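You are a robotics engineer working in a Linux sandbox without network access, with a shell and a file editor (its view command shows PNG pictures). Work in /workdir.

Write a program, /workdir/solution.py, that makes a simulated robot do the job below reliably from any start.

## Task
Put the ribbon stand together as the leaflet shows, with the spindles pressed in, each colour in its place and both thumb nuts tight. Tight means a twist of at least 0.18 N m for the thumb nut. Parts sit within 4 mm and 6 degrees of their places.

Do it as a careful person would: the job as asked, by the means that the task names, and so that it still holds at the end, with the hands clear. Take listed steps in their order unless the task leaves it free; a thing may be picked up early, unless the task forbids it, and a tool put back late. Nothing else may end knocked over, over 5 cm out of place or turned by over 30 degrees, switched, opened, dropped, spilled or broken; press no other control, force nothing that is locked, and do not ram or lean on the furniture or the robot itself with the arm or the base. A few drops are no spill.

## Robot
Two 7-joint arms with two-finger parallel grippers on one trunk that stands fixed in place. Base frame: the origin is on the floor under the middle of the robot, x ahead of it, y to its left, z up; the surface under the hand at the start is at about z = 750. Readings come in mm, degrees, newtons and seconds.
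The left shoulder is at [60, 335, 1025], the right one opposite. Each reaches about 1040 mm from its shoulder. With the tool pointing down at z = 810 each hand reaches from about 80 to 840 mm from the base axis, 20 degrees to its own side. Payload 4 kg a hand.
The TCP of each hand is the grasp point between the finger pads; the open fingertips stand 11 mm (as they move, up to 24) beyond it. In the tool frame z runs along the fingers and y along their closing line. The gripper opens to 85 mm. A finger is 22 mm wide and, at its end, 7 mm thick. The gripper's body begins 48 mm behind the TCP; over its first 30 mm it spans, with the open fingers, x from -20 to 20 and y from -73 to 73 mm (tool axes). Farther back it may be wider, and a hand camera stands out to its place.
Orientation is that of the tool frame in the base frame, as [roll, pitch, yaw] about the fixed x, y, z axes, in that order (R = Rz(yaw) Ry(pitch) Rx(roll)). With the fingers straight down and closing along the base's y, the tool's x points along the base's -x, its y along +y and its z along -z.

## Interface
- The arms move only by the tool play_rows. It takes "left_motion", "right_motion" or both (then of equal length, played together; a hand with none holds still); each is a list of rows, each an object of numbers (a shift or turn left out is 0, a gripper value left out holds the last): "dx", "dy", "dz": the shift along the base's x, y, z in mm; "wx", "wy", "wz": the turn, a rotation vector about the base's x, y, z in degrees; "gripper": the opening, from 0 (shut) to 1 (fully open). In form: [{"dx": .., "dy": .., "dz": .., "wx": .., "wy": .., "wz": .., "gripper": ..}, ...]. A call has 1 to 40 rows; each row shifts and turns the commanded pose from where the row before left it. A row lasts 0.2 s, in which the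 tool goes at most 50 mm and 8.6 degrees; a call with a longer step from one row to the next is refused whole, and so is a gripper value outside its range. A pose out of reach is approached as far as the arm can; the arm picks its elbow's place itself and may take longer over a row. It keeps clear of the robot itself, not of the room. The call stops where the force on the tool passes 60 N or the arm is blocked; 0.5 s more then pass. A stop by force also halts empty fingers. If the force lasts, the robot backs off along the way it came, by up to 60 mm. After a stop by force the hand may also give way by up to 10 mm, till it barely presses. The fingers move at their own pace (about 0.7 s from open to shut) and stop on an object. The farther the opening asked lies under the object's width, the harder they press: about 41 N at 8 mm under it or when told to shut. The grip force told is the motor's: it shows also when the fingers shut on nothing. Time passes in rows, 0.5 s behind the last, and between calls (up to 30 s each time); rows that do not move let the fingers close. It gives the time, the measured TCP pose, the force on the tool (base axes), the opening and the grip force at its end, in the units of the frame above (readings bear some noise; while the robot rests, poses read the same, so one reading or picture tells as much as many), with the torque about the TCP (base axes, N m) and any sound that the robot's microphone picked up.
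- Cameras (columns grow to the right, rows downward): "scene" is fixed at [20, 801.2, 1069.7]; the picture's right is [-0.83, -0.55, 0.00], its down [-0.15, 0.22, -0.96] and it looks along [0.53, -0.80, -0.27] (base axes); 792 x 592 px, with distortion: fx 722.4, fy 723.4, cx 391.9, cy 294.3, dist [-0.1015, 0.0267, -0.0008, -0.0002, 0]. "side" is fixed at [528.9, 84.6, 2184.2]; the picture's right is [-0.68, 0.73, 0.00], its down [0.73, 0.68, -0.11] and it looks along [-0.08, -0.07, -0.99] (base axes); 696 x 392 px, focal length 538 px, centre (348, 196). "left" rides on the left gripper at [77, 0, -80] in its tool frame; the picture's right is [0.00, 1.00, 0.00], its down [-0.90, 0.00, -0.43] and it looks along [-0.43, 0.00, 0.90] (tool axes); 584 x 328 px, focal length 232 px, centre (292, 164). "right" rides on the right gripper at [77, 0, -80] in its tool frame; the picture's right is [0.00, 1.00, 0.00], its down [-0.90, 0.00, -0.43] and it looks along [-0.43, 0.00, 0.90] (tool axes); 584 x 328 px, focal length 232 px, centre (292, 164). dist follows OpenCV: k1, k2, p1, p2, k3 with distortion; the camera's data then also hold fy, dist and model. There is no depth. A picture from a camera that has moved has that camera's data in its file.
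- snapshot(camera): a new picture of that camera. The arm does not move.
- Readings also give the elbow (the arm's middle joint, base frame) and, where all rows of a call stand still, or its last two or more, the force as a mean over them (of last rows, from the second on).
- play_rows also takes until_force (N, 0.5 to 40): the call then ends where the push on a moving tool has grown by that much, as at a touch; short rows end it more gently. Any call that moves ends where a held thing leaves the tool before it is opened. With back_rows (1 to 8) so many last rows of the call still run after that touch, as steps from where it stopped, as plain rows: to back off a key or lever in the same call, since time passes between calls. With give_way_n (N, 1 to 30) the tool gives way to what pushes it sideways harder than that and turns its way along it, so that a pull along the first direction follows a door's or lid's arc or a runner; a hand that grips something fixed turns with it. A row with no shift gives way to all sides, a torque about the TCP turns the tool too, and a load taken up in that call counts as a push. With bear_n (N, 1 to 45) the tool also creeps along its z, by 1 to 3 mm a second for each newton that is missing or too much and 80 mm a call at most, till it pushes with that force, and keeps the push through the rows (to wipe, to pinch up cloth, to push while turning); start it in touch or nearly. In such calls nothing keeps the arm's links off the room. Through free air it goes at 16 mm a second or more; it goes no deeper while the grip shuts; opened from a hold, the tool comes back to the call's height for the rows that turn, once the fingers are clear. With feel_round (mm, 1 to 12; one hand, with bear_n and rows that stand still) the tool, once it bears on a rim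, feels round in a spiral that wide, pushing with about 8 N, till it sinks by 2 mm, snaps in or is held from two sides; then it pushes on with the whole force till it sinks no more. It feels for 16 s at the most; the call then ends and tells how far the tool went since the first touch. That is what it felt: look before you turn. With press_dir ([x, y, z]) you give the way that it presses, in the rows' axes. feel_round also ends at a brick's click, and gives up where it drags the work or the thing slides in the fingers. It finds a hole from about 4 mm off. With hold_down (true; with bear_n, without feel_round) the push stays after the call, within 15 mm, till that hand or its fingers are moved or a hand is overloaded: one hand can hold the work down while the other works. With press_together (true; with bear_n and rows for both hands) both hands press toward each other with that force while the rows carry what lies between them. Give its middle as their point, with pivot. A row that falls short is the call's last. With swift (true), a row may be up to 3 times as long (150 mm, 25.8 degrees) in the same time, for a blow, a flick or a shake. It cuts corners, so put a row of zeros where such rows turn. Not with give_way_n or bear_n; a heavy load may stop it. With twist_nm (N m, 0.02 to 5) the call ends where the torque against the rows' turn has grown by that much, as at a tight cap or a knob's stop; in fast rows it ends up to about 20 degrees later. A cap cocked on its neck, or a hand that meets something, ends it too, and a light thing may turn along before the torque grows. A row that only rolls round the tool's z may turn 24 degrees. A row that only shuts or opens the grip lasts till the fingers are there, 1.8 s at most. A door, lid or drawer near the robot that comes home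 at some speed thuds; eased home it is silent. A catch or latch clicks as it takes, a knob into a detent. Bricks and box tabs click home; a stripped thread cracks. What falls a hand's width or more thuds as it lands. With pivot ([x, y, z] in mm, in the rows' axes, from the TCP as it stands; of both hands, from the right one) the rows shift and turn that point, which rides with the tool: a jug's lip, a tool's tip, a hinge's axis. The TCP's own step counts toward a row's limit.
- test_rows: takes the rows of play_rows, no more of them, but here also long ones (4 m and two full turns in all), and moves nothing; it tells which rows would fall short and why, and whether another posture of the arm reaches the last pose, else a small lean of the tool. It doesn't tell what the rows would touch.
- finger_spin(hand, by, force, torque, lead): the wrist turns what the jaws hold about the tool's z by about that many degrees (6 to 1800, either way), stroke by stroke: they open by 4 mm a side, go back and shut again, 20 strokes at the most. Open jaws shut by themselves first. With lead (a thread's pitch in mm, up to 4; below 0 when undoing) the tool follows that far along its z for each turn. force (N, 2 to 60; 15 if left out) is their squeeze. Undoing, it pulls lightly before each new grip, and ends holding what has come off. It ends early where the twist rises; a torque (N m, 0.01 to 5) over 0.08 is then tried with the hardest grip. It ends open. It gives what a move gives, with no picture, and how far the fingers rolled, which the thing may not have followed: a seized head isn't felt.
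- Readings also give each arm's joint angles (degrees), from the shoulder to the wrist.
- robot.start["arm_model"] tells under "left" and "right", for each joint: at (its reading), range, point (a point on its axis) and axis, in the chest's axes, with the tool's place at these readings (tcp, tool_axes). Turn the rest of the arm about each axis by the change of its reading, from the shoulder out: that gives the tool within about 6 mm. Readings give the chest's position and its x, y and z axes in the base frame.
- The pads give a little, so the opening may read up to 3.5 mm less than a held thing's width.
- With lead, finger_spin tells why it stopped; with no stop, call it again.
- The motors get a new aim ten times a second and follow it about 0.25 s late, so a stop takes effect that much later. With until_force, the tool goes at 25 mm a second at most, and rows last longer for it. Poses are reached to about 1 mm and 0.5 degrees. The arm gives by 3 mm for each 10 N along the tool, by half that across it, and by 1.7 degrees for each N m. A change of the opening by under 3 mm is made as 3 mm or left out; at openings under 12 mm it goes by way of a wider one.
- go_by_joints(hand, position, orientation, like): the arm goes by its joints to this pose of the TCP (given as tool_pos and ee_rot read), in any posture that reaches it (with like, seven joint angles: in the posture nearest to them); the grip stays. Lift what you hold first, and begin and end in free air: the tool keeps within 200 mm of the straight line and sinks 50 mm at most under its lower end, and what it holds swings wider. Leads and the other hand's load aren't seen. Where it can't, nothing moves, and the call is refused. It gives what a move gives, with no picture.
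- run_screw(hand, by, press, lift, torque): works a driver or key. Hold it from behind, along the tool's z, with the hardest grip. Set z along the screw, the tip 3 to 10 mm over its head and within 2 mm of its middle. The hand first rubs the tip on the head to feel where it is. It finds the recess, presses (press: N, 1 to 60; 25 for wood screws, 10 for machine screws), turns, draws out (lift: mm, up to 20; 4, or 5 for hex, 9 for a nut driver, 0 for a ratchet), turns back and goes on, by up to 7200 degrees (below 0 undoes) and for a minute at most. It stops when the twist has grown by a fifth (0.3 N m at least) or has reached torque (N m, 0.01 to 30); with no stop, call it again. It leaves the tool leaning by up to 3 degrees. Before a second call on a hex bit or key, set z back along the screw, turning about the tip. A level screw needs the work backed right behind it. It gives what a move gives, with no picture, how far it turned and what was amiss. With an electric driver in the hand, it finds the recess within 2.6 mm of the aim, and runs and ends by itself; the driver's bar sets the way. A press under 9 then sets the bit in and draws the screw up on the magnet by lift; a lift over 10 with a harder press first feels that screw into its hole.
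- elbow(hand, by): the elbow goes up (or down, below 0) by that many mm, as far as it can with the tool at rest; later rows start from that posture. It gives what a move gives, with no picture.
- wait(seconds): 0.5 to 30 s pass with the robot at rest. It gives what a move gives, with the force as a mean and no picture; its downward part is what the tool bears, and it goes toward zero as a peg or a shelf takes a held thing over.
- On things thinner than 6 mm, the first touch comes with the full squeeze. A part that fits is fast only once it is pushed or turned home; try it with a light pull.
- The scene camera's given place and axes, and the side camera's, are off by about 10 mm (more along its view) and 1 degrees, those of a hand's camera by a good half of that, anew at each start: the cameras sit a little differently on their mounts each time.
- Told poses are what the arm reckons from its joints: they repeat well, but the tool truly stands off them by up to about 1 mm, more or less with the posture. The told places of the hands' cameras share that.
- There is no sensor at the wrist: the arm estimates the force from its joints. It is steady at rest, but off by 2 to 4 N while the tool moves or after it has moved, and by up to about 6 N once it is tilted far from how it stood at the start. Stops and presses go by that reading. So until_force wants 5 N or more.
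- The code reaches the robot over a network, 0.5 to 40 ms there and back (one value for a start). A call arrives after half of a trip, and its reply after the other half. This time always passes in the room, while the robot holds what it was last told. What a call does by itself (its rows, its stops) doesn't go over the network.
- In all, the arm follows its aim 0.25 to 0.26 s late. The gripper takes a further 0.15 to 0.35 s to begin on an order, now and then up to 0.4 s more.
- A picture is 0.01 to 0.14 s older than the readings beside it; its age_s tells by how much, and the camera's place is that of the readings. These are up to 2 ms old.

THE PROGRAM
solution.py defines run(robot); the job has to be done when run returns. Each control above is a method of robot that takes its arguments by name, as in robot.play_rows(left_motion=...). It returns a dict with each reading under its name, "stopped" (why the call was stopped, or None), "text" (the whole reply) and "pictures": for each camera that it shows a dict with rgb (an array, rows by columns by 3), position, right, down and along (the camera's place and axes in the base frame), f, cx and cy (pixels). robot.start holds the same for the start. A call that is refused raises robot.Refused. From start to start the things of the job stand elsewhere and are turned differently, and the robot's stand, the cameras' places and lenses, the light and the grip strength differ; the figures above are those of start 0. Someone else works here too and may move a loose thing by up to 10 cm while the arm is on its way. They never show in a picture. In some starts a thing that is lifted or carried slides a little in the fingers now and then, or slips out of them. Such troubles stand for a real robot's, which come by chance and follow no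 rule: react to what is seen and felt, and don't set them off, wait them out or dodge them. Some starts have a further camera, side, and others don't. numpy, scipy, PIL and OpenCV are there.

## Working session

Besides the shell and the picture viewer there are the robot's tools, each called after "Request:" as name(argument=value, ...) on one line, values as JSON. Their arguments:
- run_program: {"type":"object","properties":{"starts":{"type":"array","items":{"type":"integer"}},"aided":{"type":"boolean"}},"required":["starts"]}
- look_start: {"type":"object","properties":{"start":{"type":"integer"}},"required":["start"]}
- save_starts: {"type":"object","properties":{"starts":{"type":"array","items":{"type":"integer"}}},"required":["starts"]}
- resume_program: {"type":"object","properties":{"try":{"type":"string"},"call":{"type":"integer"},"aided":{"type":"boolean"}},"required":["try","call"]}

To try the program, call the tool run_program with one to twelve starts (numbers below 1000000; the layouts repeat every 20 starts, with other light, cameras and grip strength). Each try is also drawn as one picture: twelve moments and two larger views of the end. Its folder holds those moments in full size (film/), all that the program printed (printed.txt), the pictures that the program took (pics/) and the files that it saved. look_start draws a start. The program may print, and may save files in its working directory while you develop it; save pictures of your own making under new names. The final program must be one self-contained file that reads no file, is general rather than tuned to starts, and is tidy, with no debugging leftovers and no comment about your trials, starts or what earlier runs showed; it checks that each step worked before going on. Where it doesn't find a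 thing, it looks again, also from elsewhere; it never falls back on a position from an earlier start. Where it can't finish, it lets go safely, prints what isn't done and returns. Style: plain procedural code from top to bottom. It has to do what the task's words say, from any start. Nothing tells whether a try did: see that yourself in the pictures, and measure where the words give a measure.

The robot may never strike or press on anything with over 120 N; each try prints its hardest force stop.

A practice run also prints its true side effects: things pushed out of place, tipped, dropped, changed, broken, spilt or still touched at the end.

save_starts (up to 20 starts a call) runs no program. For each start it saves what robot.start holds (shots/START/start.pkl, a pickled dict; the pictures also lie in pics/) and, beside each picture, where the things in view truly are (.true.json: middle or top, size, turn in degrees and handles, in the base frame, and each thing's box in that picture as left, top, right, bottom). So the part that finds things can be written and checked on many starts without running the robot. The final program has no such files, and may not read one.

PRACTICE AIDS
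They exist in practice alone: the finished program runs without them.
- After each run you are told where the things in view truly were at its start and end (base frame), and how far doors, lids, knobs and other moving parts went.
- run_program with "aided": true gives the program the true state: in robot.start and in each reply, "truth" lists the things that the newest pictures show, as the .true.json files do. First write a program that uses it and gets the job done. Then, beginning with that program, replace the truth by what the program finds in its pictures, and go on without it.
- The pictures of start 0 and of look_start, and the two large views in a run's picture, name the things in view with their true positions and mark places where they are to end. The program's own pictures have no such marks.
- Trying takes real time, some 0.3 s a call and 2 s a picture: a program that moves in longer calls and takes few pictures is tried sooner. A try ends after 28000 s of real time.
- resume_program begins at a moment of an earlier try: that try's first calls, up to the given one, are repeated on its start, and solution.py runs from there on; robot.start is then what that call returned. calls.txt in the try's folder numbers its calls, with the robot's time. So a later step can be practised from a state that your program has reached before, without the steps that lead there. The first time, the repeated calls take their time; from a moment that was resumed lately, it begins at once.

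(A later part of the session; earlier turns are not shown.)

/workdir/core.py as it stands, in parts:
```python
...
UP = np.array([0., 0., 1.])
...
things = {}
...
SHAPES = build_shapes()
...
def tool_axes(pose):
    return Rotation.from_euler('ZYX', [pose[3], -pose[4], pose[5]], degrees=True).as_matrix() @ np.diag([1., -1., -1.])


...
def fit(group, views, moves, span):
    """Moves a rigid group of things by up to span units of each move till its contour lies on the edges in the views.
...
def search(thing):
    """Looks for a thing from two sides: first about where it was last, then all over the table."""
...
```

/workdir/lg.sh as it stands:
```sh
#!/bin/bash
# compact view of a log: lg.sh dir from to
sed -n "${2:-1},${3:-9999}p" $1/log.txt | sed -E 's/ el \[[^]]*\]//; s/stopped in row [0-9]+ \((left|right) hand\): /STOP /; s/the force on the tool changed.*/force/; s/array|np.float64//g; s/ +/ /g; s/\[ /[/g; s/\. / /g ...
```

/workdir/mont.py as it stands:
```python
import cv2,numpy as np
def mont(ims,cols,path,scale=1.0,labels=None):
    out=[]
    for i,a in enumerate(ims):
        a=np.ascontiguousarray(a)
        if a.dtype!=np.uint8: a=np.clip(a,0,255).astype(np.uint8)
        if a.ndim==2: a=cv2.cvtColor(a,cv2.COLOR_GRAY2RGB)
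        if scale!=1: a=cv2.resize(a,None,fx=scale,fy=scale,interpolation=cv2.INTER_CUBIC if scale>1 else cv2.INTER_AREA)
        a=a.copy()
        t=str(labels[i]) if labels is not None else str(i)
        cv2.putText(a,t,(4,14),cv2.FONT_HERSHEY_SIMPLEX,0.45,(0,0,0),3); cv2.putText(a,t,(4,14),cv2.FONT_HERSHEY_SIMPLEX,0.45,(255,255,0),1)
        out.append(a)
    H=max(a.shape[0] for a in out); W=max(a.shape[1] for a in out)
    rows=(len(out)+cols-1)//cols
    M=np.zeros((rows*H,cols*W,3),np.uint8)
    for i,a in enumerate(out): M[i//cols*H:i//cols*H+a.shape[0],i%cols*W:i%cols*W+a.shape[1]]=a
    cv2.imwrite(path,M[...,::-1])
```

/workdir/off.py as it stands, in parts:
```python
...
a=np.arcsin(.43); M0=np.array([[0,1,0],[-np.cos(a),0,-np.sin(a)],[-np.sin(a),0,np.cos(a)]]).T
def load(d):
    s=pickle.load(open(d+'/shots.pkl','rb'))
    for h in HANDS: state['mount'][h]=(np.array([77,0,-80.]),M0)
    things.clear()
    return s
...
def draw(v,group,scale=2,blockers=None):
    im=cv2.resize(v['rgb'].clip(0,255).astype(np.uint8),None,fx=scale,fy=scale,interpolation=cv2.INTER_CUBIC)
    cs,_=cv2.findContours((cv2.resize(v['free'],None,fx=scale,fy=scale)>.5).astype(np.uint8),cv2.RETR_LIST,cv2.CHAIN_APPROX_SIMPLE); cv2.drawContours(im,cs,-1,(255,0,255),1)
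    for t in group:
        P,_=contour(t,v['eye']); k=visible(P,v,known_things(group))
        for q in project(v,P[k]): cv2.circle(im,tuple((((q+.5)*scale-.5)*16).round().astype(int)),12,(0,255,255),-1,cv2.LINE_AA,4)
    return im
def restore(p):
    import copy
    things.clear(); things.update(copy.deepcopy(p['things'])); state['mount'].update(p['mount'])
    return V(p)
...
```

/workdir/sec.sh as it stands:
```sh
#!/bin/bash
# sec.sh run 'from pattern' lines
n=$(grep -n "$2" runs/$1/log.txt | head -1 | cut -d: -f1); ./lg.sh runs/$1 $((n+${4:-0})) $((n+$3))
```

```bash
cd /workdir && ls runs/017_start112 runs/017_start112/film | head -40; W=230 ./sec.sh 017_start112 'PLAN spindle 2' 45
```

```text
runs/017_start112:
calls.txt
film
film.png
log.txt
pics
printed.txt
shots.pkl
solution.py

runs/017_start112/film:
00_0s.png
01_22s.png
02_34s.png
03_59s.png
04_71s.png
05_95s.png
06_109s.png
07_132s.png
08_149s.png
09_179s.png
10_198s.png
11_230s.png
 85.8 PLAN spindle 2 {'hand': 'left', 'offset': 0, 'lean': 8, 'room': 16, 'take': ([679.1, 555.5, 845.1, 3.6, 8 , 0 ]), 'leave': ([681.9, 150.3, 848.1, -0.5, 8 , 0 ]), 'drop': (0.0), 'cost': (1.4116346194282998)}
 88.9 move l [647.2 552.6 934 3.6 8 0 ] err [0.2 0.3 -0.4 0 -0 -0.1] F [-1.6, 0.1, 0.5] o 47.9 
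 88.9 look 13 l take
 88.9 spot spindle 2 True [680.5 555.4 754 ] q0.71 q0.71 n63 
 90.4 move l [678.8 555.3 915 3.6 8 0 ] err [0.4 0 0.1 0 -0.1 -0.1] F [-2.3, -1.1, 2.5] o 28.1 
 90.4 look 14 l take
 90.4 spot spindle 2 True [680.3 555.1 754 ] q0.70 q0.70 n108 
 91.3 move l [678.6 555 909 3.6 8 0 ] err [-0.4 0.4 -0.1 0 -0.1 -0.1] F [-0.8, 0.0, 3.3] o 28.1 
 94.6 move l [678.6 555 845.1 3.6 8 0 ] err [-0.3 0.5 -0.3 0 -0.1 -0.1] F [-0.6, 0.7, 1.0] o 28.1 8 
 95.7 fingers l 0 -> 12.1 Tz 0.17 
 97.0 move l [678.6 555 867.1 3.6 8 0 ] err [-0.4 -0 0.2 0 -0.1 -0.1] F [-0.4, 0.3, -1.3] o 12.1 
 97.0 TAKE spindle 2 held
 98.8 move l [678.5 555 989.9 3.6 8 -0 ] err [-0.1 -0.4 -0.2 0 -0.1 -0.1] F [-0.6, -0.1, 1.1] o 12.1 
 101.9 move l [681.6 150.4 990 -0.5 7.9 -0.1] err [0.5 -0.3 -0.3 -0.1 0.1 0 ] F [-0.1, -0.1, 0.1] o 12.1 
 101.9 look 15 l line_up
 101.9 inhand spindle 2 True shift [-0.1 0 -0 ] tilt 0.1 q0.68 n56 
 101.9 stand True [666.1 150.2 750 ] 0.12 q0.71 n483 
 104.2 move l [682.1 150.4 873.5 -0.5 7.9 -0.1] err [2.8 -1.3 40.5 -0 0.8 -0.2] F [-2.1, 0.0, -0.8] o 0.0 heard: thud STOP the held thing left the tool; the commanded pose is now the measured one
 105.1 move l [684.9 149.1 929 -0.5 8.7 -0.3] err [-0.4 0.2 -0.6 0 -0.1 0 ] F [0.0, 0.2, 0.5] o 0.0 
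 105.1 PLACE spindle 2 lost False
 106.2 move l [655.9 150.1 944 -0.5 8.7 0 ] err [0 0 -0.2 -0.1 0 0.1] F [-0.8, 1.9, 0.3] o 85.2 
 106.2 look 16 l look_round
 106.2 stand True [665.9 149.8 750 ] 0.15 q0.75 n476 
 108.5 move l [663.9 169.7 944 -45.5 8.7 0 ] err [-0.7 0.1 0.2 0.1 -0.1 -0 ] F [-0.6, -0.9, 0.6] o 85.2 
 108.5 look 17 l look_round
 108.5 stand True [665.8 150 750 ] 0.16 q0.74 n394 
 110.9 move l [683.7 178.2 944 -90.5 8.7 0 ] err [0.5 0.4 -0.6 0 -0.2 -0.1] F [-0.6, -0.2, -0.3] o 85.2 
 110.9 look 18 l look_round
 110.9 stand True [666.2 149.9 750 ] 0.18 q0.76 n372 
 110.9 SEATED spindle 2 False lost q0.15 n189 
 110.9 SEARCH spindle 2
 113.1 move l [658.9 188 960 -56.5 15 0 ] err [-0.3 0.4 -0.5 0 -0.1 -0.2] F [-0.4, -1.0, -0.2] o 85.2 
 113.1 look 19 l look_round
 116.0 move l [642.3 131.7 960 23.5 15 0 ] err [0.1 -0.1 0.4 -0.1 0.1 0.1] F [-1.3, 0.8, 1.1] o 85.2 
 116.0 look 20 l look_round
 116.0 spot spindle 2 True [697.7 307.5 754 ] q0.45 q0.32 n155 
 116.0 PLAN spindle 2 {'hand': 'left', 'offset': 0, 'lean': 8, 'room': 16, 'take': ([698.2, 309.1, 845.1, -106.5, 8 , 0 ]), 'leave': ([683 , 151.2, 848.1, -48.5, 8 , 0 ]), 'drop': (0.0), 'cost': (5.402628632720602)}
 121.4 move l [706.3 340.1 934 -106.5 8 0 ] err [0.3 0.7 0.6 0.1 0.1 0 ] F [-0.7, -0.2, 1.4] o 48.5 
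 121.4 look 21 l take
 121.4 spot spindle 2 False [697.7 307.5 754 ] q0.45 q0.22 n99 
 121.4 TAKE spindle 2 lost
 121.4 SEARCH spindle 2
 124.5 move l [664 338.3 960 -42.5 15 0 ] err [0 1 0.2 0.1 -0.1 -0.1] F [-0.2, 0.3, 0.0] o 85.2 
 124.5 look 22 l look_round
 127.4 move l [661.5 279.6 960 37.5 15 0 ] err [1.2 0.4 0.5 -0 -0 -0.1] F [-1.3, 1.9, 0.0] o 85.2 
 127.4 look 23 l look_round
```

```bash
cd /workdir && W=230 ./sec.sh 017_start114 'PLAN spindle 1' 70
```

```text
 43.1 PLAN spindle 1 {'hand': 'left', 'offset': 0, 'lean': 0, 'room': 16, 'take': ([690.5, 343.7, 845.2, -31.2, 0 , 0 ]), 'leave': ([679.4, 132.4, 848.2, -34.1, 0 , 0 ]), 'drop': (0.0), 'cost': (1.2978382741273413)}
 57.0 move l [680.9 355.8 934 -31.2 0 0 ] err [-0.4 0 0.3 0 -0.2 0.2] F [1.0, 0.2, -0.4] o 48.4 
 57.0 look 8 l take
 57.0 spot spindle 1 True [689.1 343.3 754 ] q0.72 q0.72 n108 
 58.4 move l [689.1 343.3 915 -31.2 0 0 ] err [0.5 -0.4 0.1 0 0.1 -0.1] F [-0.5, 0.0, 0.6] o 28.4 
 58.4 look 9 l take
 58.4 spot spindle 1 True [689.2 342.9 754 ] q0.66 q0.66 n108 
 59.3 move l [689.2 342.9 909 -31.2 0 0 ] err [0.7 -0.2 -0.2 0 0.1 -0.1] F [0.0, -0.4, 0.7] o 28.4 
 62.6 move l [689.2 342.9 845.2 -31.2 0 0 ] err [-0.3 0.5 0.1 0 -0 -0.1] F [-1.4, 0.7, 0.1] o 28.4 8 
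 63.9 fingers l 0 -> 11.6 Tz -0.11 
 65.2 move l [689.2 342.9 867.2 -31.2 0 0 ] err [0.3 -0.5 -0.2 0 0.1 -0.1] F [0.3, 2.4, -0.2] o 11.6 
 65.2 TAKE spindle 1 held
 67.0 move l [689.3 342.7 990.4 -31.2 0 -0 ] err [-0.4 -0.2 0.5 0 0.1 -0.1] F [0.6, 0.9, -0.1] o 11.6 
 69.7 move l [679.7 132.2 990.3 -34.1 0.1 -0 ] err [-0.2 0.1 0.3 0 -0.1 0 ] F [-0.4, 1.0, -0.7] o 11.6 
 69.7 look 10 l line_up
 69.7 inhand spindle 1 True shift [3.5 0.5 -0 ] tilt 0.1 q0.62 n43 
 69.7 stand True [666 49.8 750 ] 0.21 q0.79 n295 
 72.3 move l [681.3 134.1 873.8 -34.1 0.1 -0 ] err [-0.1 -0.3 0.4 0.1 -0.2 0.1] F [-0.8, 0.8, 0.6] o 11.6 
 72.3 look 11 l line_up
 72.3 inhand spindle 1 False shift [0 0 0.] tilt 0.2 q0.56 n39 
 72.3 stand True [666 49.4 750 ] 0.21 q0.87 n182 
 73.8 move l [681.4 133.7 865.8 -34.1 0.1 -0 ] err [1.1 -0.4 8.6 0.1 0.1 0.1] F [-0.8, 1.2, 9.8] o 11.6 
 75.2 move l [682.5 133.3 929 -34 0.2 0.1] err [-1 0 -8.7 -0.1 -0.2 -0.1] F [1.0, 0.8, 0.9] o 11.6 
 75.2 PLACE spindle 1 held False
 76.5 move l [681.5 133.3 990.3 -34.1 0 0 ] err [0 0.4 0.1 0 -0 0 ] F [-0.8, 1.1, -0.9] o 11.6 
 78.6 move l [682.5 134.4 990.3 -58.1 0.1 -0 ] err [-0.1 -0.5 0.4 0.1 0 0.2] F [-0.5, 0.1, -0.3] o 11.6 
 78.6 look 12 l line_up
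 78.6 inhand spindle 1 True shift [-2 -0 -0.] tilt 0.2 q0.47 n34 
 78.6 stand True [666.4 49.4 750 ] 0.21 q0.80 n236 
 81.2 move l [683.9 132.7 873.8 -58.1 0.1 -0 ] err [-0.1 0 0.3 0.2 -0 0.2] F [-0.1, 0.2, 0.3] o 11.6 
 81.2 look 13 l line_up
 81.2 inhand spindle 1 False shift [0 0 0.] tilt 0.2 q0.63 n38 
 81.2 stand True [666.1 49.2 750 ] 0.21 q0.88 n129 
 82.6 move l [683.6 132.5 865.8 -58.1 0.1 -0 ] err [1 -0.3 8.2 0.2 -0 0.3] F [-1.8, 0.7, 10.8] o 11.6 
 84.0 move l [684.6 132.2 929 -57.9 0.1 0.3] err [-1.1 -0.3 -8.3 -0.1 -0.1 -0.1] F [0.3, 1.8, 0.3] o 11.6 
 84.0 PLACE spindle 1 held False
 85.3 move l [683.5 131.9 990.3 -58 0 0.2] err [0.2 0.3 -0.2 0 0.1 0 ] F [0.8, 0.5, -0.8] o 11.6 
 87.6 move l [684.1 132.5 990.3 -82.1 0.1 -0 ] err [0.4 0.7 0 -0.3 -0 -0.2] F [-0.2, 0.5, -1.2] o 11.6 
 87.6 look 14 l line_up
 87.6 inhand spindle 1 True shift [0.4 0.2 0 ] tilt 0.2 q0.72 n37 
 87.6 stand True [666.4 49.4 750 ] 0.22 q0.89 n174 
 90.1 move l [684.6 133.1 873.8 -82.1 0.1 -0 ] err [-0.7 0.6 0.2 -0.3 -0 -0.2] F [0.2, 1.2, 0.1] o 11.6 
 90.1 look 15 l line_up
 90.1 inhand spindle 1 True shift [0.3 0.3 0 ] tilt 0.2 q0.70 n41 
 90.1 stand True [665.7 49.4 750 ] 0.21 q0.85 n129 
 91.6 move l [684.2 133.4 865.8 -82.1 0.1 -0 ] err [-0.1 -0.6 8.2 0.2 -0.1 -0.1] F [-2.2, 2.3, 10.4] o 11.6 
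 92.9 move l [684.1 132.8 929 -81.9 0 -0.1] err [-0.2 0.3 -8.4 0 0.1 -0.1] F [-0.1, 1.1, -0.6] o 11.6 
 92.9 PLACE spindle 1 held False
 94.2 move l [683.9 133.1 990.3 -81.9 0.1 -0.2] err [0.2 0 -0.1 0 0 0 ] F [0.3, 1.6, -0.2] o 11.6 
 95.9 move l [684.9 133 990.3 -106.1 0.1 0 ] err [-0.1 0.5 0.1 -0.2 0 -0.1] F [-0.4, 1.5, -0.9] o 11.6 
 95.9 look 16 l line_up
 95.9 inhand spindle 1 True shift [-0.4 0 -0 ] tilt 0.1 q0.74 n39 
 95.9 stand True [666 49.5 750 ] 0.2 q0.84 n195 
 98.4 move l [685.2 132.7 873.8 -106.1 0.1 0 ] err [-0.3 0.8 0.2 -0.1 0.2 0.3] F [0.2, 0.0, -1.5] o 11.6 
 98.4 look 17 l line_up
 98.4 inhand spindle 1 True shift [0 -0.1 0 ] tilt 0.4 q0.84 n30 
 98.4 stand True [665.7 49.5 750 ] 0.19 q0.88 n131 
 99.9 move l [684.7 132.7 865.8 -106.1 0.1 0 ] err [0.4 0.3 8.1 -0 0 0.3] F [-1.3, 2.1, 9.0] o 11.6 
 101.2 move l [685.1 133 929 -106.1 0.1 0.3] err [0.2 -0.8 -8.2 -0.1 0.1 -0.3] F [0.1, 0.9, -0.5] o 11.6 
 101.2 PLACE spindle 1 held False
 102.6 move l [685.3 132.2 990.3 -106.2 0.2 0 ] err [-0.7 -0.2 1.1 0 0 0.1] F [0.4, 1.0, -1.1] o 11.6 
 107.3 move l [681.7 131.4 990.3 37.9 0.1 -0 ] err [-0.2 1.8 0.4 0.3 0 0 ] F [-0.4, 0.4, -1.3] o 11.6 
 107.3 look 18 l line_up
 107.3 inhand spindle 1 False shift [0 0 0.] tilt 0.0 q0.65 n32 
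 107.3 stand True [666.2 50.1 750 ] 0.18 q0.81 n375 
 109.8 move l [682.2 132 873.8 37.9 0.1 -0 ] err [0 0.4 1.2 0.2 0.1 -0.1] F [0.0, 1.1, 1.4] o 11.6 
 109.8 look 19 l line_up
 109.8 inhand spindle 1 True shift [-1.1 -0.2 -0 ] tilt 0.1 q0.68 n31 
 109.8 stand True [666.6 49.5 750 ] 0.15 q0.78 n268 
 111.3 move l [683.7 131.9 865.8 37.9 0.1 -0 ] err [-0.3 -0.1 9.1 0.2 -0 0 ] F [-2.7, 1.6, 13.5] o 11.6 
 112.6 move l [683.4 131.8 929 38.1 0.1 -0 ] err [0 0.4 -9.4 0 0 0 ] F [-1.1, 1.5, -0.6] o 11.6 
```

```bash
cd /workdir && grep -nE "PLAN|TAKE|PLACE|SEATED|SEARCH|left the tool|thud" runs/017_start114/log.txt | cut -c1-170 | head -40; cat runs/017_start114/printed.txt; cat > t50.py <<'E'
from off import *
s=load('runs/017_start114')
ims=[];lab=[]
for i in (9,10,11,12,14,18):
    v=restore(s[i]); t=things['spindle 1']
    ims.append(draw(v,[t],1)); lab.append(i)
mont(ims,2,'v/a.png',1.4,lab)
E
python3 t50.py
```

```text
24:   43.1 PLAN spindle 1 {'hand': 'left', 'offset': 0, 'lean': 0, 'room': 16, 'take': array([690.5, 343.7, 845.2, -31.2,   0. ,   0. ]), 'leave': array([679.4, 132.4, 84
35:   65.2 TAKE spindle 1 held
47:   75.2 PLACE spindle 1 held False
59:   84.0 PLACE spindle 1 held False
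71:   92.9 PLACE spindle 1 held False
83:  101.2 PLACE spindle 1 held False
95:  112.6 PLACE spindle 1 held False
107:  121.0 PLACE spindle 1 held False
119:  129.7 PLACE spindle 1 held False
131:  142.8 PLACE spindle 1 held False
143:  152.2 PLACE spindle 1 held False
155:  161.1 PLACE spindle 1 held False
Not done: spindle 1, spindle 2, spindle 3, white, yellow, black, red, green, orange, pink, purple, blue, brown, guide, bar, nut 1, nut 2
clock 172.4 pictures 30
```

View /workdir/v/a.png

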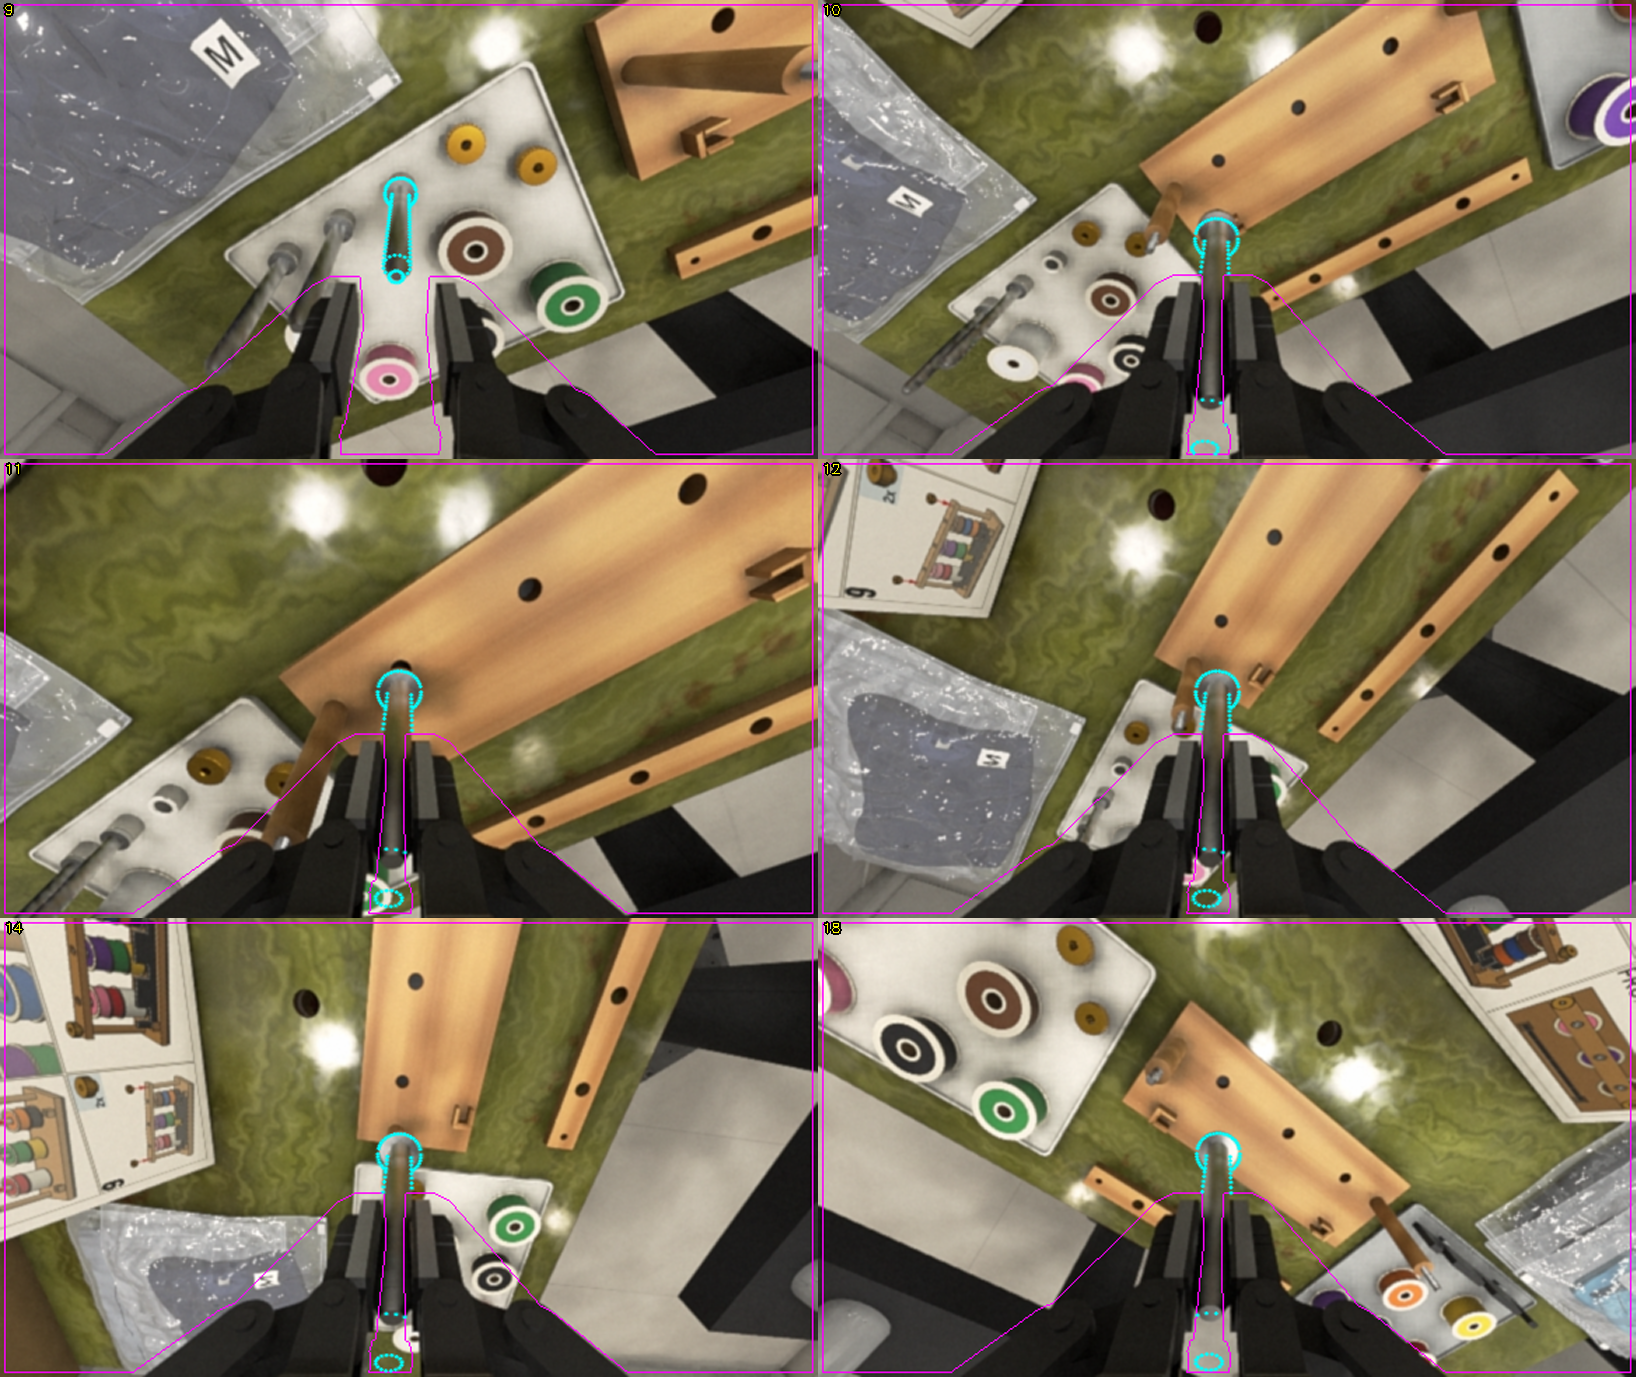

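```bash
cd /workdir && cat > t51.py <<'E'
import re,glob,numpy as np
for d in sorted(glob.glob('runs/017_*')):
    L=open(d+'/log.txt').read().split('\n')
    out=[];last={}
    for l in L:
        m=re.search(r'inhand (.*) (True|False) shift \[(.*?)\] tilt (\S+) (\S+)',l)
        if m:
            s=np.array(m[3].split(),float)
            if np.abs(s).max()>1.6 or float(m[4])>1.5 or m[2]=='False': out.append(f"{m[1]}:{m[2][0]}{s.tolist()}t{m[4]}{m[5]}")
        m=re.search(r'spot (.*) True \[(.*?)\]',l)
        if m:
            p=np.array(m[2].split(),float)
            if m[1] in last and np.linalg.norm(p-last[m[1]])>5: out.append(f"MOVED {m[1]} {(p-last[m[1]]).round()}")
            last[m[1]]=p
        if 'SURVEY' in l:
            for n,a in re.findall(r"\('([^']*)', array\(\[(.*?)\]\)",l): last[n]=np.array(a.replace(',',' ').split(),float)
        if 'heard' in l and 'snap' not in l: out.append('HEARD '+l[:8]+l[l.index('heard'):][:40])
    print(d[-3:],' | '.join(out)[:900])
E
python3 t51.py; grep -c . runs/017_start112/calls.txt; head -c 600 runs/017_start112/calls.txt
```

```text
101 
103 
104 spindle 3:T[-0.8, -0.4, 0.2]t2.8q0.76
110 MOVED orange [ 16. -52.   0.]
111 MOVED nut 1 [ 32. -23.   0.] | MOVED nut 1 [-32.  23.   0.]
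112 HEARD   104.2 heard: thud stopped in row 7 (left hand) | MOVED spindle 2 [  17. -248.    0.] | MOVED spindle 2 [  2. 119.   0.] | MOVED spindle 2 [110. -10.   0.] | MOVED spindle 2 [82. -0.  0.] | MOVED spindle 2 [-175. -604.    0.] | MOVED spindle 2 [-17.  82.   0.] | MOVED spindle 2 [  17. -120.    0.] | MOVED spindle 2 [-17.  59.   0.]
113 spindle 3:T[-2.4, 0.2, -0.0]t0.5q0.68 | MOVED red [47. 10.  0.] | MOVED red [7. 1. 0.]
114 spindle 1:T[3.5, 0.5, -0.0]t0.1q0.62 | spindle 1:F[0.0, 0.0, 0.0]t0.2q0.56 | spindle 1:T[-2.0, -0.0, -0.0]t0.2q0.47 | spindle 1:F[0.0, 0.0, 0.0]t0.2q0.63 | spindle 1:F[0.0, 0.0, 0.0]t0.0q0.65 | spindle 1:F[0.0, 0.0, 0.0]t0.1q0.47 | spindle 1:T[-1.9, -0.2, 5.0]t1.6q0.55
115 
117 MOVED spindle 3 [-27. -98.   0.] | MOVED spindle 3 [ 34. 131.   0.] | MOVED spindle 3 [-107. -129.    0.] | MOVED spindle 3 [ 60. 155.   0.] | MOVED spindle 3 [ 46. -51.   0.] | MOVED spindle 3 [ -3. 102.   0.] | MOVED spindle 3 [ 48. -21.   0.] | MOVED spindle 3 [-104.  760.    0.] | MOVED spindle 3 [4. 2. 0.]
118 
119 
132
1 6.6 s go_by_joints
2 6.6 s snapshot
3 16.1 s go_by_joints
4 16.1 s snapshot
5 19.3 s play_rows
6 19.3 s snapshot
7 22.0 s play_rows
8 22.0 s snapshot
9 24.7 s play_rows
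10 24.7 s snapshot
11 28.2 s play_rows
12 28.2 s snapshot
13 30.9 s play_rows
14 30.9 s snapshot
15 33.6 s play_rows
16 33.6 s snapshot
17 38.3 s play_rows
18 40.2 s play_rows
19 53.9 s play_rows
20 53.9 s snapshot
21 55.2 s play_rows
22 55.2 s snapshot
23 56.1 s play_rows
24 59.4 s play_rows
25 60.8 s play_rows
26 62.1 s play_rows
27 63.8 s play_rows
28 66.1 s play_rows
29 66.1 s snapshot
30 68.6 s play_rows
31 68.6 s snapsh
```

View /workdir/runs/017_start112/film.png

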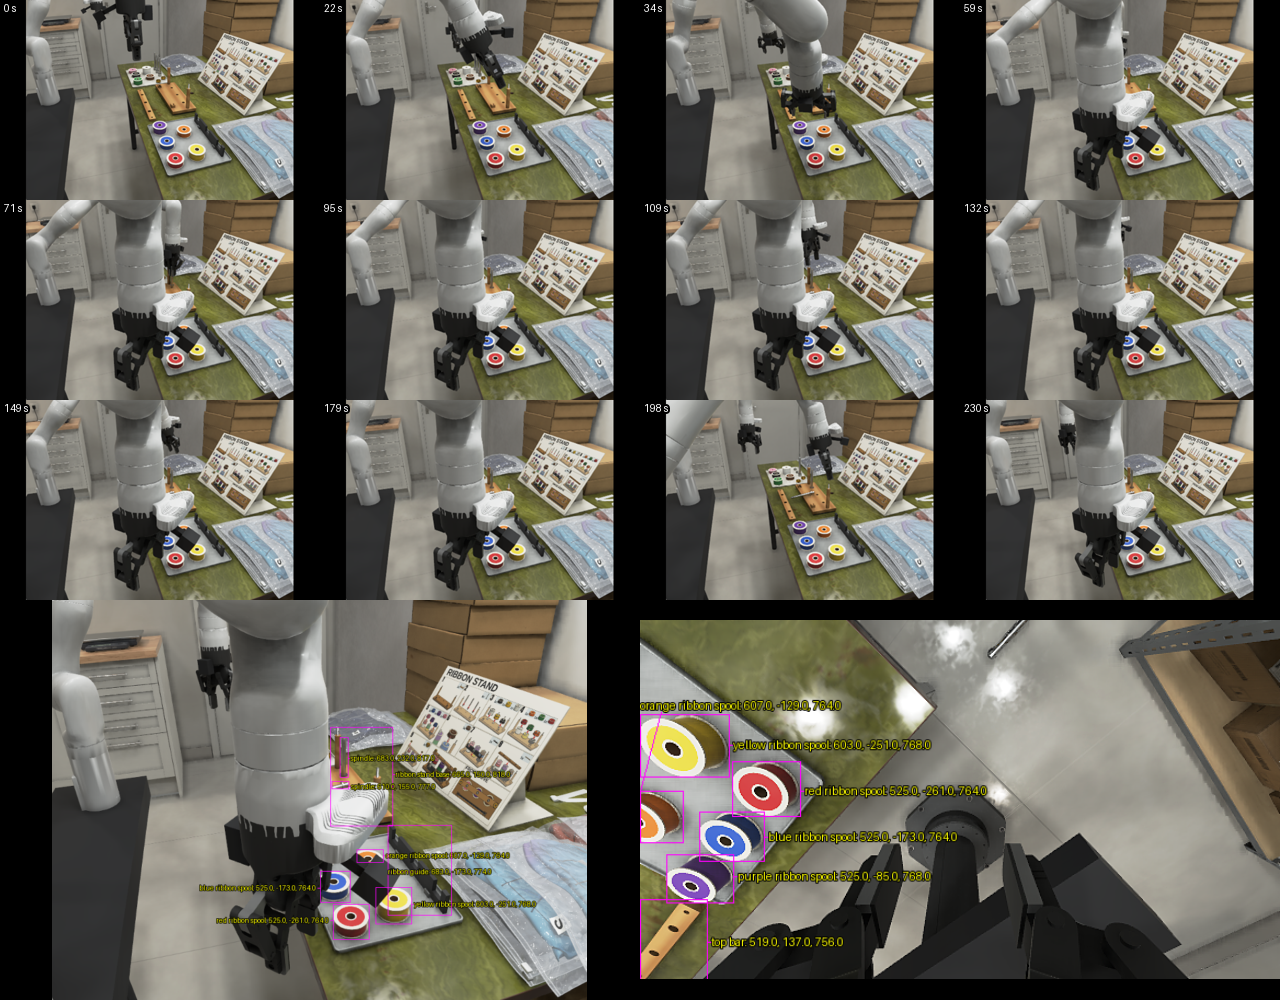

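```bash
cd /workdir && cat > t52.py <<'E'
from off import *
ims=[];lab=[]
for d in sorted(glob.glob('runs/017_*')):
    s=load(d); n=0; seen={}
    for i,p in enumerate(s):
        if p['tag']!='line_up': continue
        h=[t for t in p['things'].values() if t['state']=='held']
        if not h or h[0]['kind']!='spindle': continue
        k=h[0]['name']; seen[k]=seen.get(k,0)+1
        if seen[k]!=2: continue
        ims.append(p['rgb'][140:328,262:322]); lab.append(d[-3:]+'-'+k[-1]+' l%d'%round(p['pose'][4]))
mont(ims,14,'v/a.png',1.8,lab)
E
python3 t52.py
```

```text
(no output)
```

View /workdir/v/a.png

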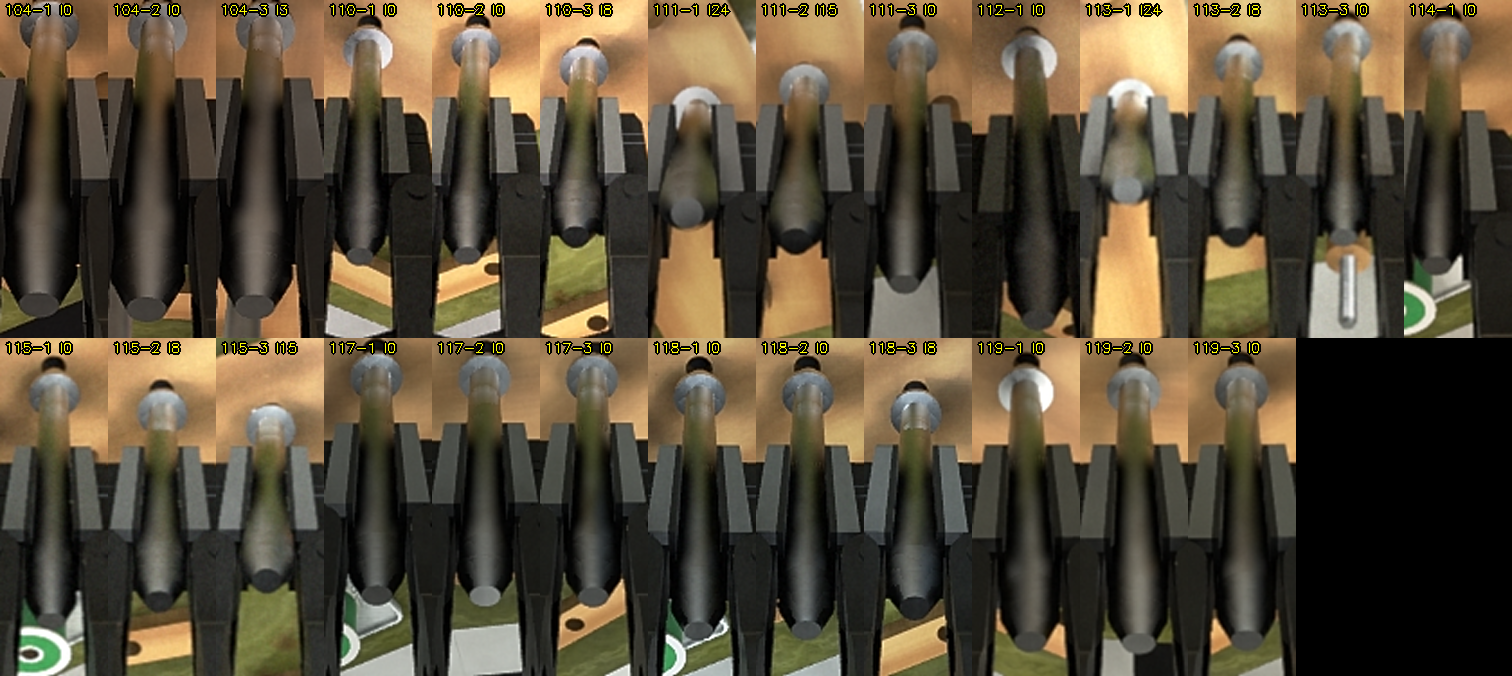

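```bash
cd /workdir && cat > t53.py <<'E'
from off import *
for d in sorted(glob.glob('runs/017_*')):
    s=load(d); out=[]
    for i,p in enumerate(s):
        if p['tag']!='line_up': continue
        v=restore(p)
        h=[t for t in things.values() if t['state']=='held']
        if not h or h[0]['kind']=='spindle': continue
        t=h[0]; tool=tool_axes(v['pose']); tr=dict(t)
        lev=np.cross(tool[:,1],UP)
        q,n=fit([tr],[v],[np.r_[lev,0,0,0],np.r_[UP,0,0,0]],8)
        arm=t['at']-v['pose'][:3]-tool[:,2]*12
        size = max(60, np.linalg.norm(SHAPES[t['kind']]['edges'][:, :3], axis=1).max())
        q,n=fit([tr],[v],[np.r_[lev,0,0,0],np.r_[UP,0,0,0],np.r_[tool[:,1],0,0,0]]+([np.r_[np.cross(tool[:, 1], arm), tool[:, 1]] / size] if SHAPES[t['kind']]['boxes'] else []),1)
        dd=tr['at']-t['at']
        out.append(f"{t['name'][:3]}{dd[2]:+.1f}"+('' if q>.6 else f'(q{q:.2f})'))
    print(d[-3:],' '.join(out))
E
python3 t53.py; W=200 ./sec.sh 017_start113 'PLAN spindle 3' 40 10
```

```text
101 
103 
104 whi+0.8 yel-0.3 bla+1.5 red+0.0 gre+1.4 ora+1.3 pin+1.5 pur+1.5 blu+1.2 bro+1.4 gui+0.6 gui+0.7 bar+0.2 bar+0.2 nut+1.4 nut+1.7 nut+1.4 nut+1.4
110 whi-0.1 yel+0.0 bla+0.6 red-0.4 gre+0.9 ora+0.4 pin+0.8 pur+0.7 blu+0.2 bro+0.5 gui-0.9 gui-1.4 bar-1.9 bar-0.3 nut-4.0(q0.00) nut+0.9 nut-4.0(q0.00) nut+0.5
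111 whi-0.8 yel-1.3 bla-0.2 red-1.7 gre-2.4(q0.00) ora-2.0(q0.00) pin-1.4 pur-1.4 blu-0.3 bro+0.3 gui-5.4 gui-4.9 bar-2.6 bar-2.8 nut-6.4(q0.00) nut+2.2 nut-2.4(q0.00) nut-0.4
112 
113 whi+0.3 yel+0.3 bla+0.4 red-0.9 gre+0.7 ora+0.2 pin+0.4 pur+0.6 blu+0.3 bro+1.1 gui-1.6 gui+1.2 bar-1.3 bar-1.4 nut+0.8 nut+1.0 nut-5.6(q0.00) nut+0.4
114 
115 whi-0.1 yel+0.3 bla+0.6 red+0.2 gre+0.7 ora+0.2 pin+0.5 pur+0.6 blu+0.5 bro+0.5 gui-2.1 gui-4.6 bar-1.8 bar-1.4 nut+1.0 nut+1.6 nut-4.8(q0.00) nut+0.0(q0.57)
117 whi-1.6(q0.00) yel+0.6 bla+0.1 red+0.3 gre-0.0 ora+0.5 pin+0.2 pur+0.1 blu+0.4 bro+0.0 gui-3.0 gui-3.2 bar-1.8 bar-1.6 nut+0.4 nut+0.3 nut+0.0 nut+0.0
118 whi-0.1 yel+0.1 bla+0.8 red+0.0 gre+0.6 ora+0.2 pin+0.6 pur+0.2 blu+0.3 bro+1.1 gui-2.3 gui-1.1 bar-1.5 bar-1.6 nut+0.8 nut+0.8 nut+0.6 nut+0.6
119 whi+0.4 yel+0.0 bla+0.1 red+0.3 gre+0.3 ora+0.5 pin+0.7 pur+0.5 blu+0.6 bro+0.4 gui-1.4 gui-1.6 bar-1.7 bar-1.3 nut+1.1 nut+0.8 nut+0.4 nut+0.5
 129.8 move l [629.7 454.8 867.2 -12.2 0 0 ] err [-0.1 -0.2 0.7 -0.1 -0.1 -0.2] F [0.2, -0.2, -0.9] o 11.6 
 129.8 TAKE spindle 3 held
 131.5 move l [629.7 454.7 989.7 -12.2 -0 -0.1] err [-0.4 0.4 -0 -0.2 -0.1 -0.1] F [1.9, -0.1, -0.2] o 11.6 
 134.6 move l [601.1 36.8 990.1 -12.9 -0.1 -0.2] err [0 -0.4 -0.1 0.1 0 0.2] F [1.1, -1.7, -0.1] o 11.6 
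 134.6 look 20 l line_up
 134.6 inhand spindle 3 True shift [0.7 -0.1 -0 ] tilt 0.2 q0.69 n38 
 134.6 stand True [684.8 36.4 750 ] -102.18 q0.78 n228 
 137.2 move l [600.1 36.5 873.6 -12.9 -0.1 -0.2] err [-0 0.1 -0.1 0.1 0 0.2] F [0.8, 1.3, -1.2] o 11.6 
 137.2 look 21 l line_up
 137.2 inhand spindle 3 True shift [1.3 -0.2 -0 ] tilt 0.2 q0.67 n38 
 137.2 stand True [685.1 36.6 750 ] -102.17 q0.74 n178 
 138.7 move l [599.1 36.7 865.6 -12.9 -0.1 -0.2] err [0.7 -0.2 2.1 0.1 -0.1 0.3] F [0.4, -1.1, 3.1] o 11.6 
 139.8 move l [599.1 36.7 847.6 -12.9 -0.1 -0.2] err [1 -0.1 20 0.1 0 0.2] F [1.1, -1.3, 0.4] o 11.6 7 STOP force
 156.9 bear l 20 {'feel_round': 4} None [600.2 37 867 -11.3 0.5 0.2] the left tool went since the first touch: [0.3, 0.3, -0.5]
 158.4 move l [600.2 37 929 -11.3 0.5 0.2] err [-3.3 -1.9 -6.4 -1 -0.7 -0.2] F [0.5, 0.3, -1.4] o 12.0 
 158.4 PLACE spindle 3 held False
 159.8 move l [596.9 35.1 990.1 -12.3 -0.2 0 ] err [0 0.7 0.2 0 -0 -0 ] F [1.5, -0.9, -1.7] o 12.0 
 161.5 move l [599.1 36.7 990.1 -12.9 -0.1 -0.2] err [0.1 0.3 -0 0.1 0.2 -0.5] F [0.8, -0.1, -0.3] o 12.0 
 161.5 look 22 l line_up
 161.5 inhand spindle 3 True shift [-2.4 0.2 -0 ] tilt 0.5 q0.68 n24 
 161.5 stand True [684.7 36.4 750 ] -102.17 q0.77 n224 
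 164.0 move l [601.2 36.2 873.6 -12.9 -0.1 -0.2] err [0.3 0.2 0.4 0.1 -0.1 0.2] F [2.1, -0.9, -0.4] o 12.0 
 164.0 look 23 l line_up
 164.0 inhand spindle 3 True shift [-0.7 -0.3 0 ] tilt 0.2 q0.68 n29 
 164.0 stand True [685.2 36.6 750 ] -102.17 q0.75 n179 
 165.5 move l [602.2 36 865.6 -12.9 -0.1 -0.2] err [0.1 -0.8 1.2 0.1 0.2 0.1] F [0.9, -0.5, 1.6] o 12.0 
 166.5 move l [602.2 36 847.6 -12.9 -0.1 -0.2] err [0.1 -0.5 19.2 0.1 -0.2 0.2] F [0.0, -1.0, 0.4] o 12.0 7 STOP force
 179.2 bear l 20 {'feel_round': 4} None [604.6 38.9 853.1 -12.7 0.2 -2.2] the left tool went since the first touch: [2.3, 3.4, -13.6] heard: snap STOP it sank and bears again, or is held from two side
 180.3 fingers l 20 -> 20.4 Tz 0.1 
 181.8 move l [604.6 38.9 929 -12.7 0.2 -2.2] err [0.7 0.1 -0.6 0 0 0 ] F [0.7, -1.5, -0.1] o 20.4 
 181.8 PLACE spindle 3 placed True
```

```bash
cd /workdir && cat > t54.py <<'E'
from off import *
s=load('runs/017_start112')
mont([s[i]['rgb'] for i in (16,17,19,20)],2,'v/a.png',1.35,[16,17,19,20])
E
python3 t54.py
```

```text
(no output)
```

View /workdir/v/a.png

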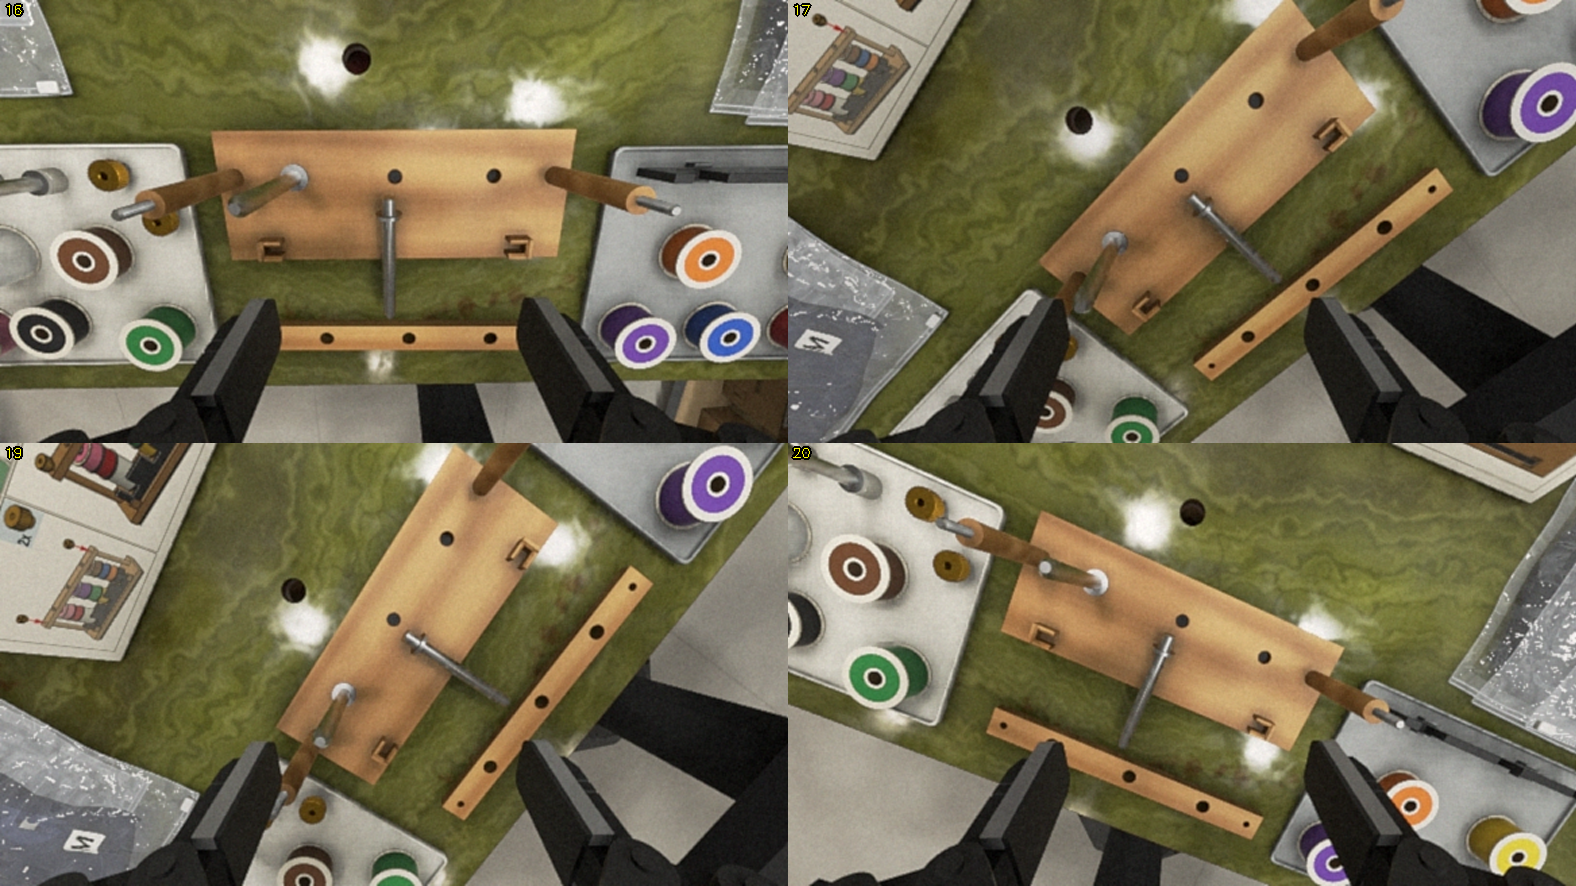

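```bash
cd /workdir && cat > t55.py <<'E'
import pickle,glob,numpy as np
np.set_printoptions(precision=2,suppress=True,linewidth=170)
d=sorted(glob.glob('shots/*/start.pkl'))[0]
s=pickle.load(open(d,'rb'))
for h in ('left','right'):
    print(h,{k:(np.array(v).round(2).tolist()) for k,v in s['arm_model'][h].items()})
p=pickle.load(open('runs/015_start61/shots.pkl','rb'))
for t in p[9]['truth']:
    if 'spindle' in t['name'] or 'pink' in t['name']: print(t)
E
python3 t55.py
```

```text
Traceback (most recent call last):
  File "/workdir/t55.py", line 6, in <module>
    print(h,{k:(np.array(v).round(2).tolist()) for k,v in s['arm_model'][h].items()})
                ~~~~~~~~~~~~~~~~~^^^
numpy._core._exceptions._UFuncOutputCastingError: Cannot cast ufunc 'multiply' output from dtype('float64') to dtype('bool') with casting rule 'same_kind'
```

```bash
cd /workdir && sed -i 's/print(h,{k:(np.array(v).round(2).tolist()) for k,v in s\[.arm_model.\]\[h\].items()})/print(h,s["arm_model"][h])/' t55.py && python3 t55.py
```

```text
left {'at': [3.81, 18.47, -30.97, 86.35, 9.58, 77.75, 144.5], 'range': [[-175.0, 175.0], [-126.0, 126.0], [-175.0, 175.0], [2.0, 145.0], [-175.0, 175.0], [-117.0, 117.0], [-175.0, 175.0]], 'point': [[60.0, 330.0, -128.4], [60.4, 335.4, 0.0], [127.3, 337.3, 199.5], [190.3, 327.6, 400.1], [352.7, 204.0, 357.3], [436.9, 143.8, 335.0], [437.0, 143.4, 167.5]], 'axis': [[0.0, 0.0, -1.0], [0.0665, 0.9978, 0.0], [0.3161, -0.0211, 0.9485], [0.544, 0.8231, -0.163], [0.7959, -0.5677, -0.2106], [0.5806, 0.8142, -0.0004], [0.0011, -0.0012, -1.0]], 'slides': [False, False, False, False, False, False, False], 'tcp': [437.1, 143.3, 25.5], 'tool_axes': [[-1.0, -0.0001, -0.0011], [-0.0001, 1.0, -0.0012], [0.0011, -0.0012, -1.0]]}
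right {'at': [37.08, 27.53, 69.32, 82.25, -25.68, 87.49, -148.99], 'range': [[-175.0, 175.0], [-126.0, 126.0], [-175.0, 175.0], [2.0, 145.0], [-175.0, 175.0], [-117.0, 117.0], [-175.0, 175.0]], 'point': [[60.0, -330.0, -128.4], [63.2, -334.3, 0.0], [144.7, -280.7, 186.6], [225.1, -217.1, 370.4], [406.4, -319.5, 358.8], [497.2, -373.9, 354.4], [497.6, -373.8, 186.9]], 'axis': [[0.0, 0.0, 1.0], [-0.603, 0.7978, 0.0], [-0.3687, -0.2787, -0.8868], [0.449, 0.7819, -0.4324], [-0.8562, 0.5149, 0.0421], [0.5154, 0.857, 0.0007], [-0.0017, 0.0003, 1.0]], 'slides': [False, False, False, False, False, False, False], 'tcp': [497.8, -373.8, 44.9], 'tool_axes': [[-1.0, 0.0002, -0.0017], [0.0002, 1.0, -0.0003], [0.0017, -0.0003, -1.0]]}
{'name': 'pink ribbon spool', 'centre': [380.0, 453.0, 764.0], 'size': [56.0, 56.0, 21.0], 'yaw': -90.0, 'tilt': 0, 'foot_top_z': [754.0, 775.0]}
{'name': 'spindle', 'centre': [530.0, 455.0, 813.0], 'size': [22.0, 22.0, 119.0], 'yaw': -90.0, 'tilt': 0, 'foot_top_z': [754.0, 873.0]}
{'name': 'spindle', 'centre': [530.0, 400.0, 813.0], 'size': [22.0, 22.0, 119.0], 'yaw': -90.0, 'tilt': 0, 'foot_top_z': [754.0, 873.0]}
{'name': 'spindle', 'centre': [530.0, 345.0, 813.0], 'size': [22.0, 22.0, 119.0], 'yaw': -90.0, 'tilt': 0, 'foot_top_z': [754.0, 873.0]}
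```

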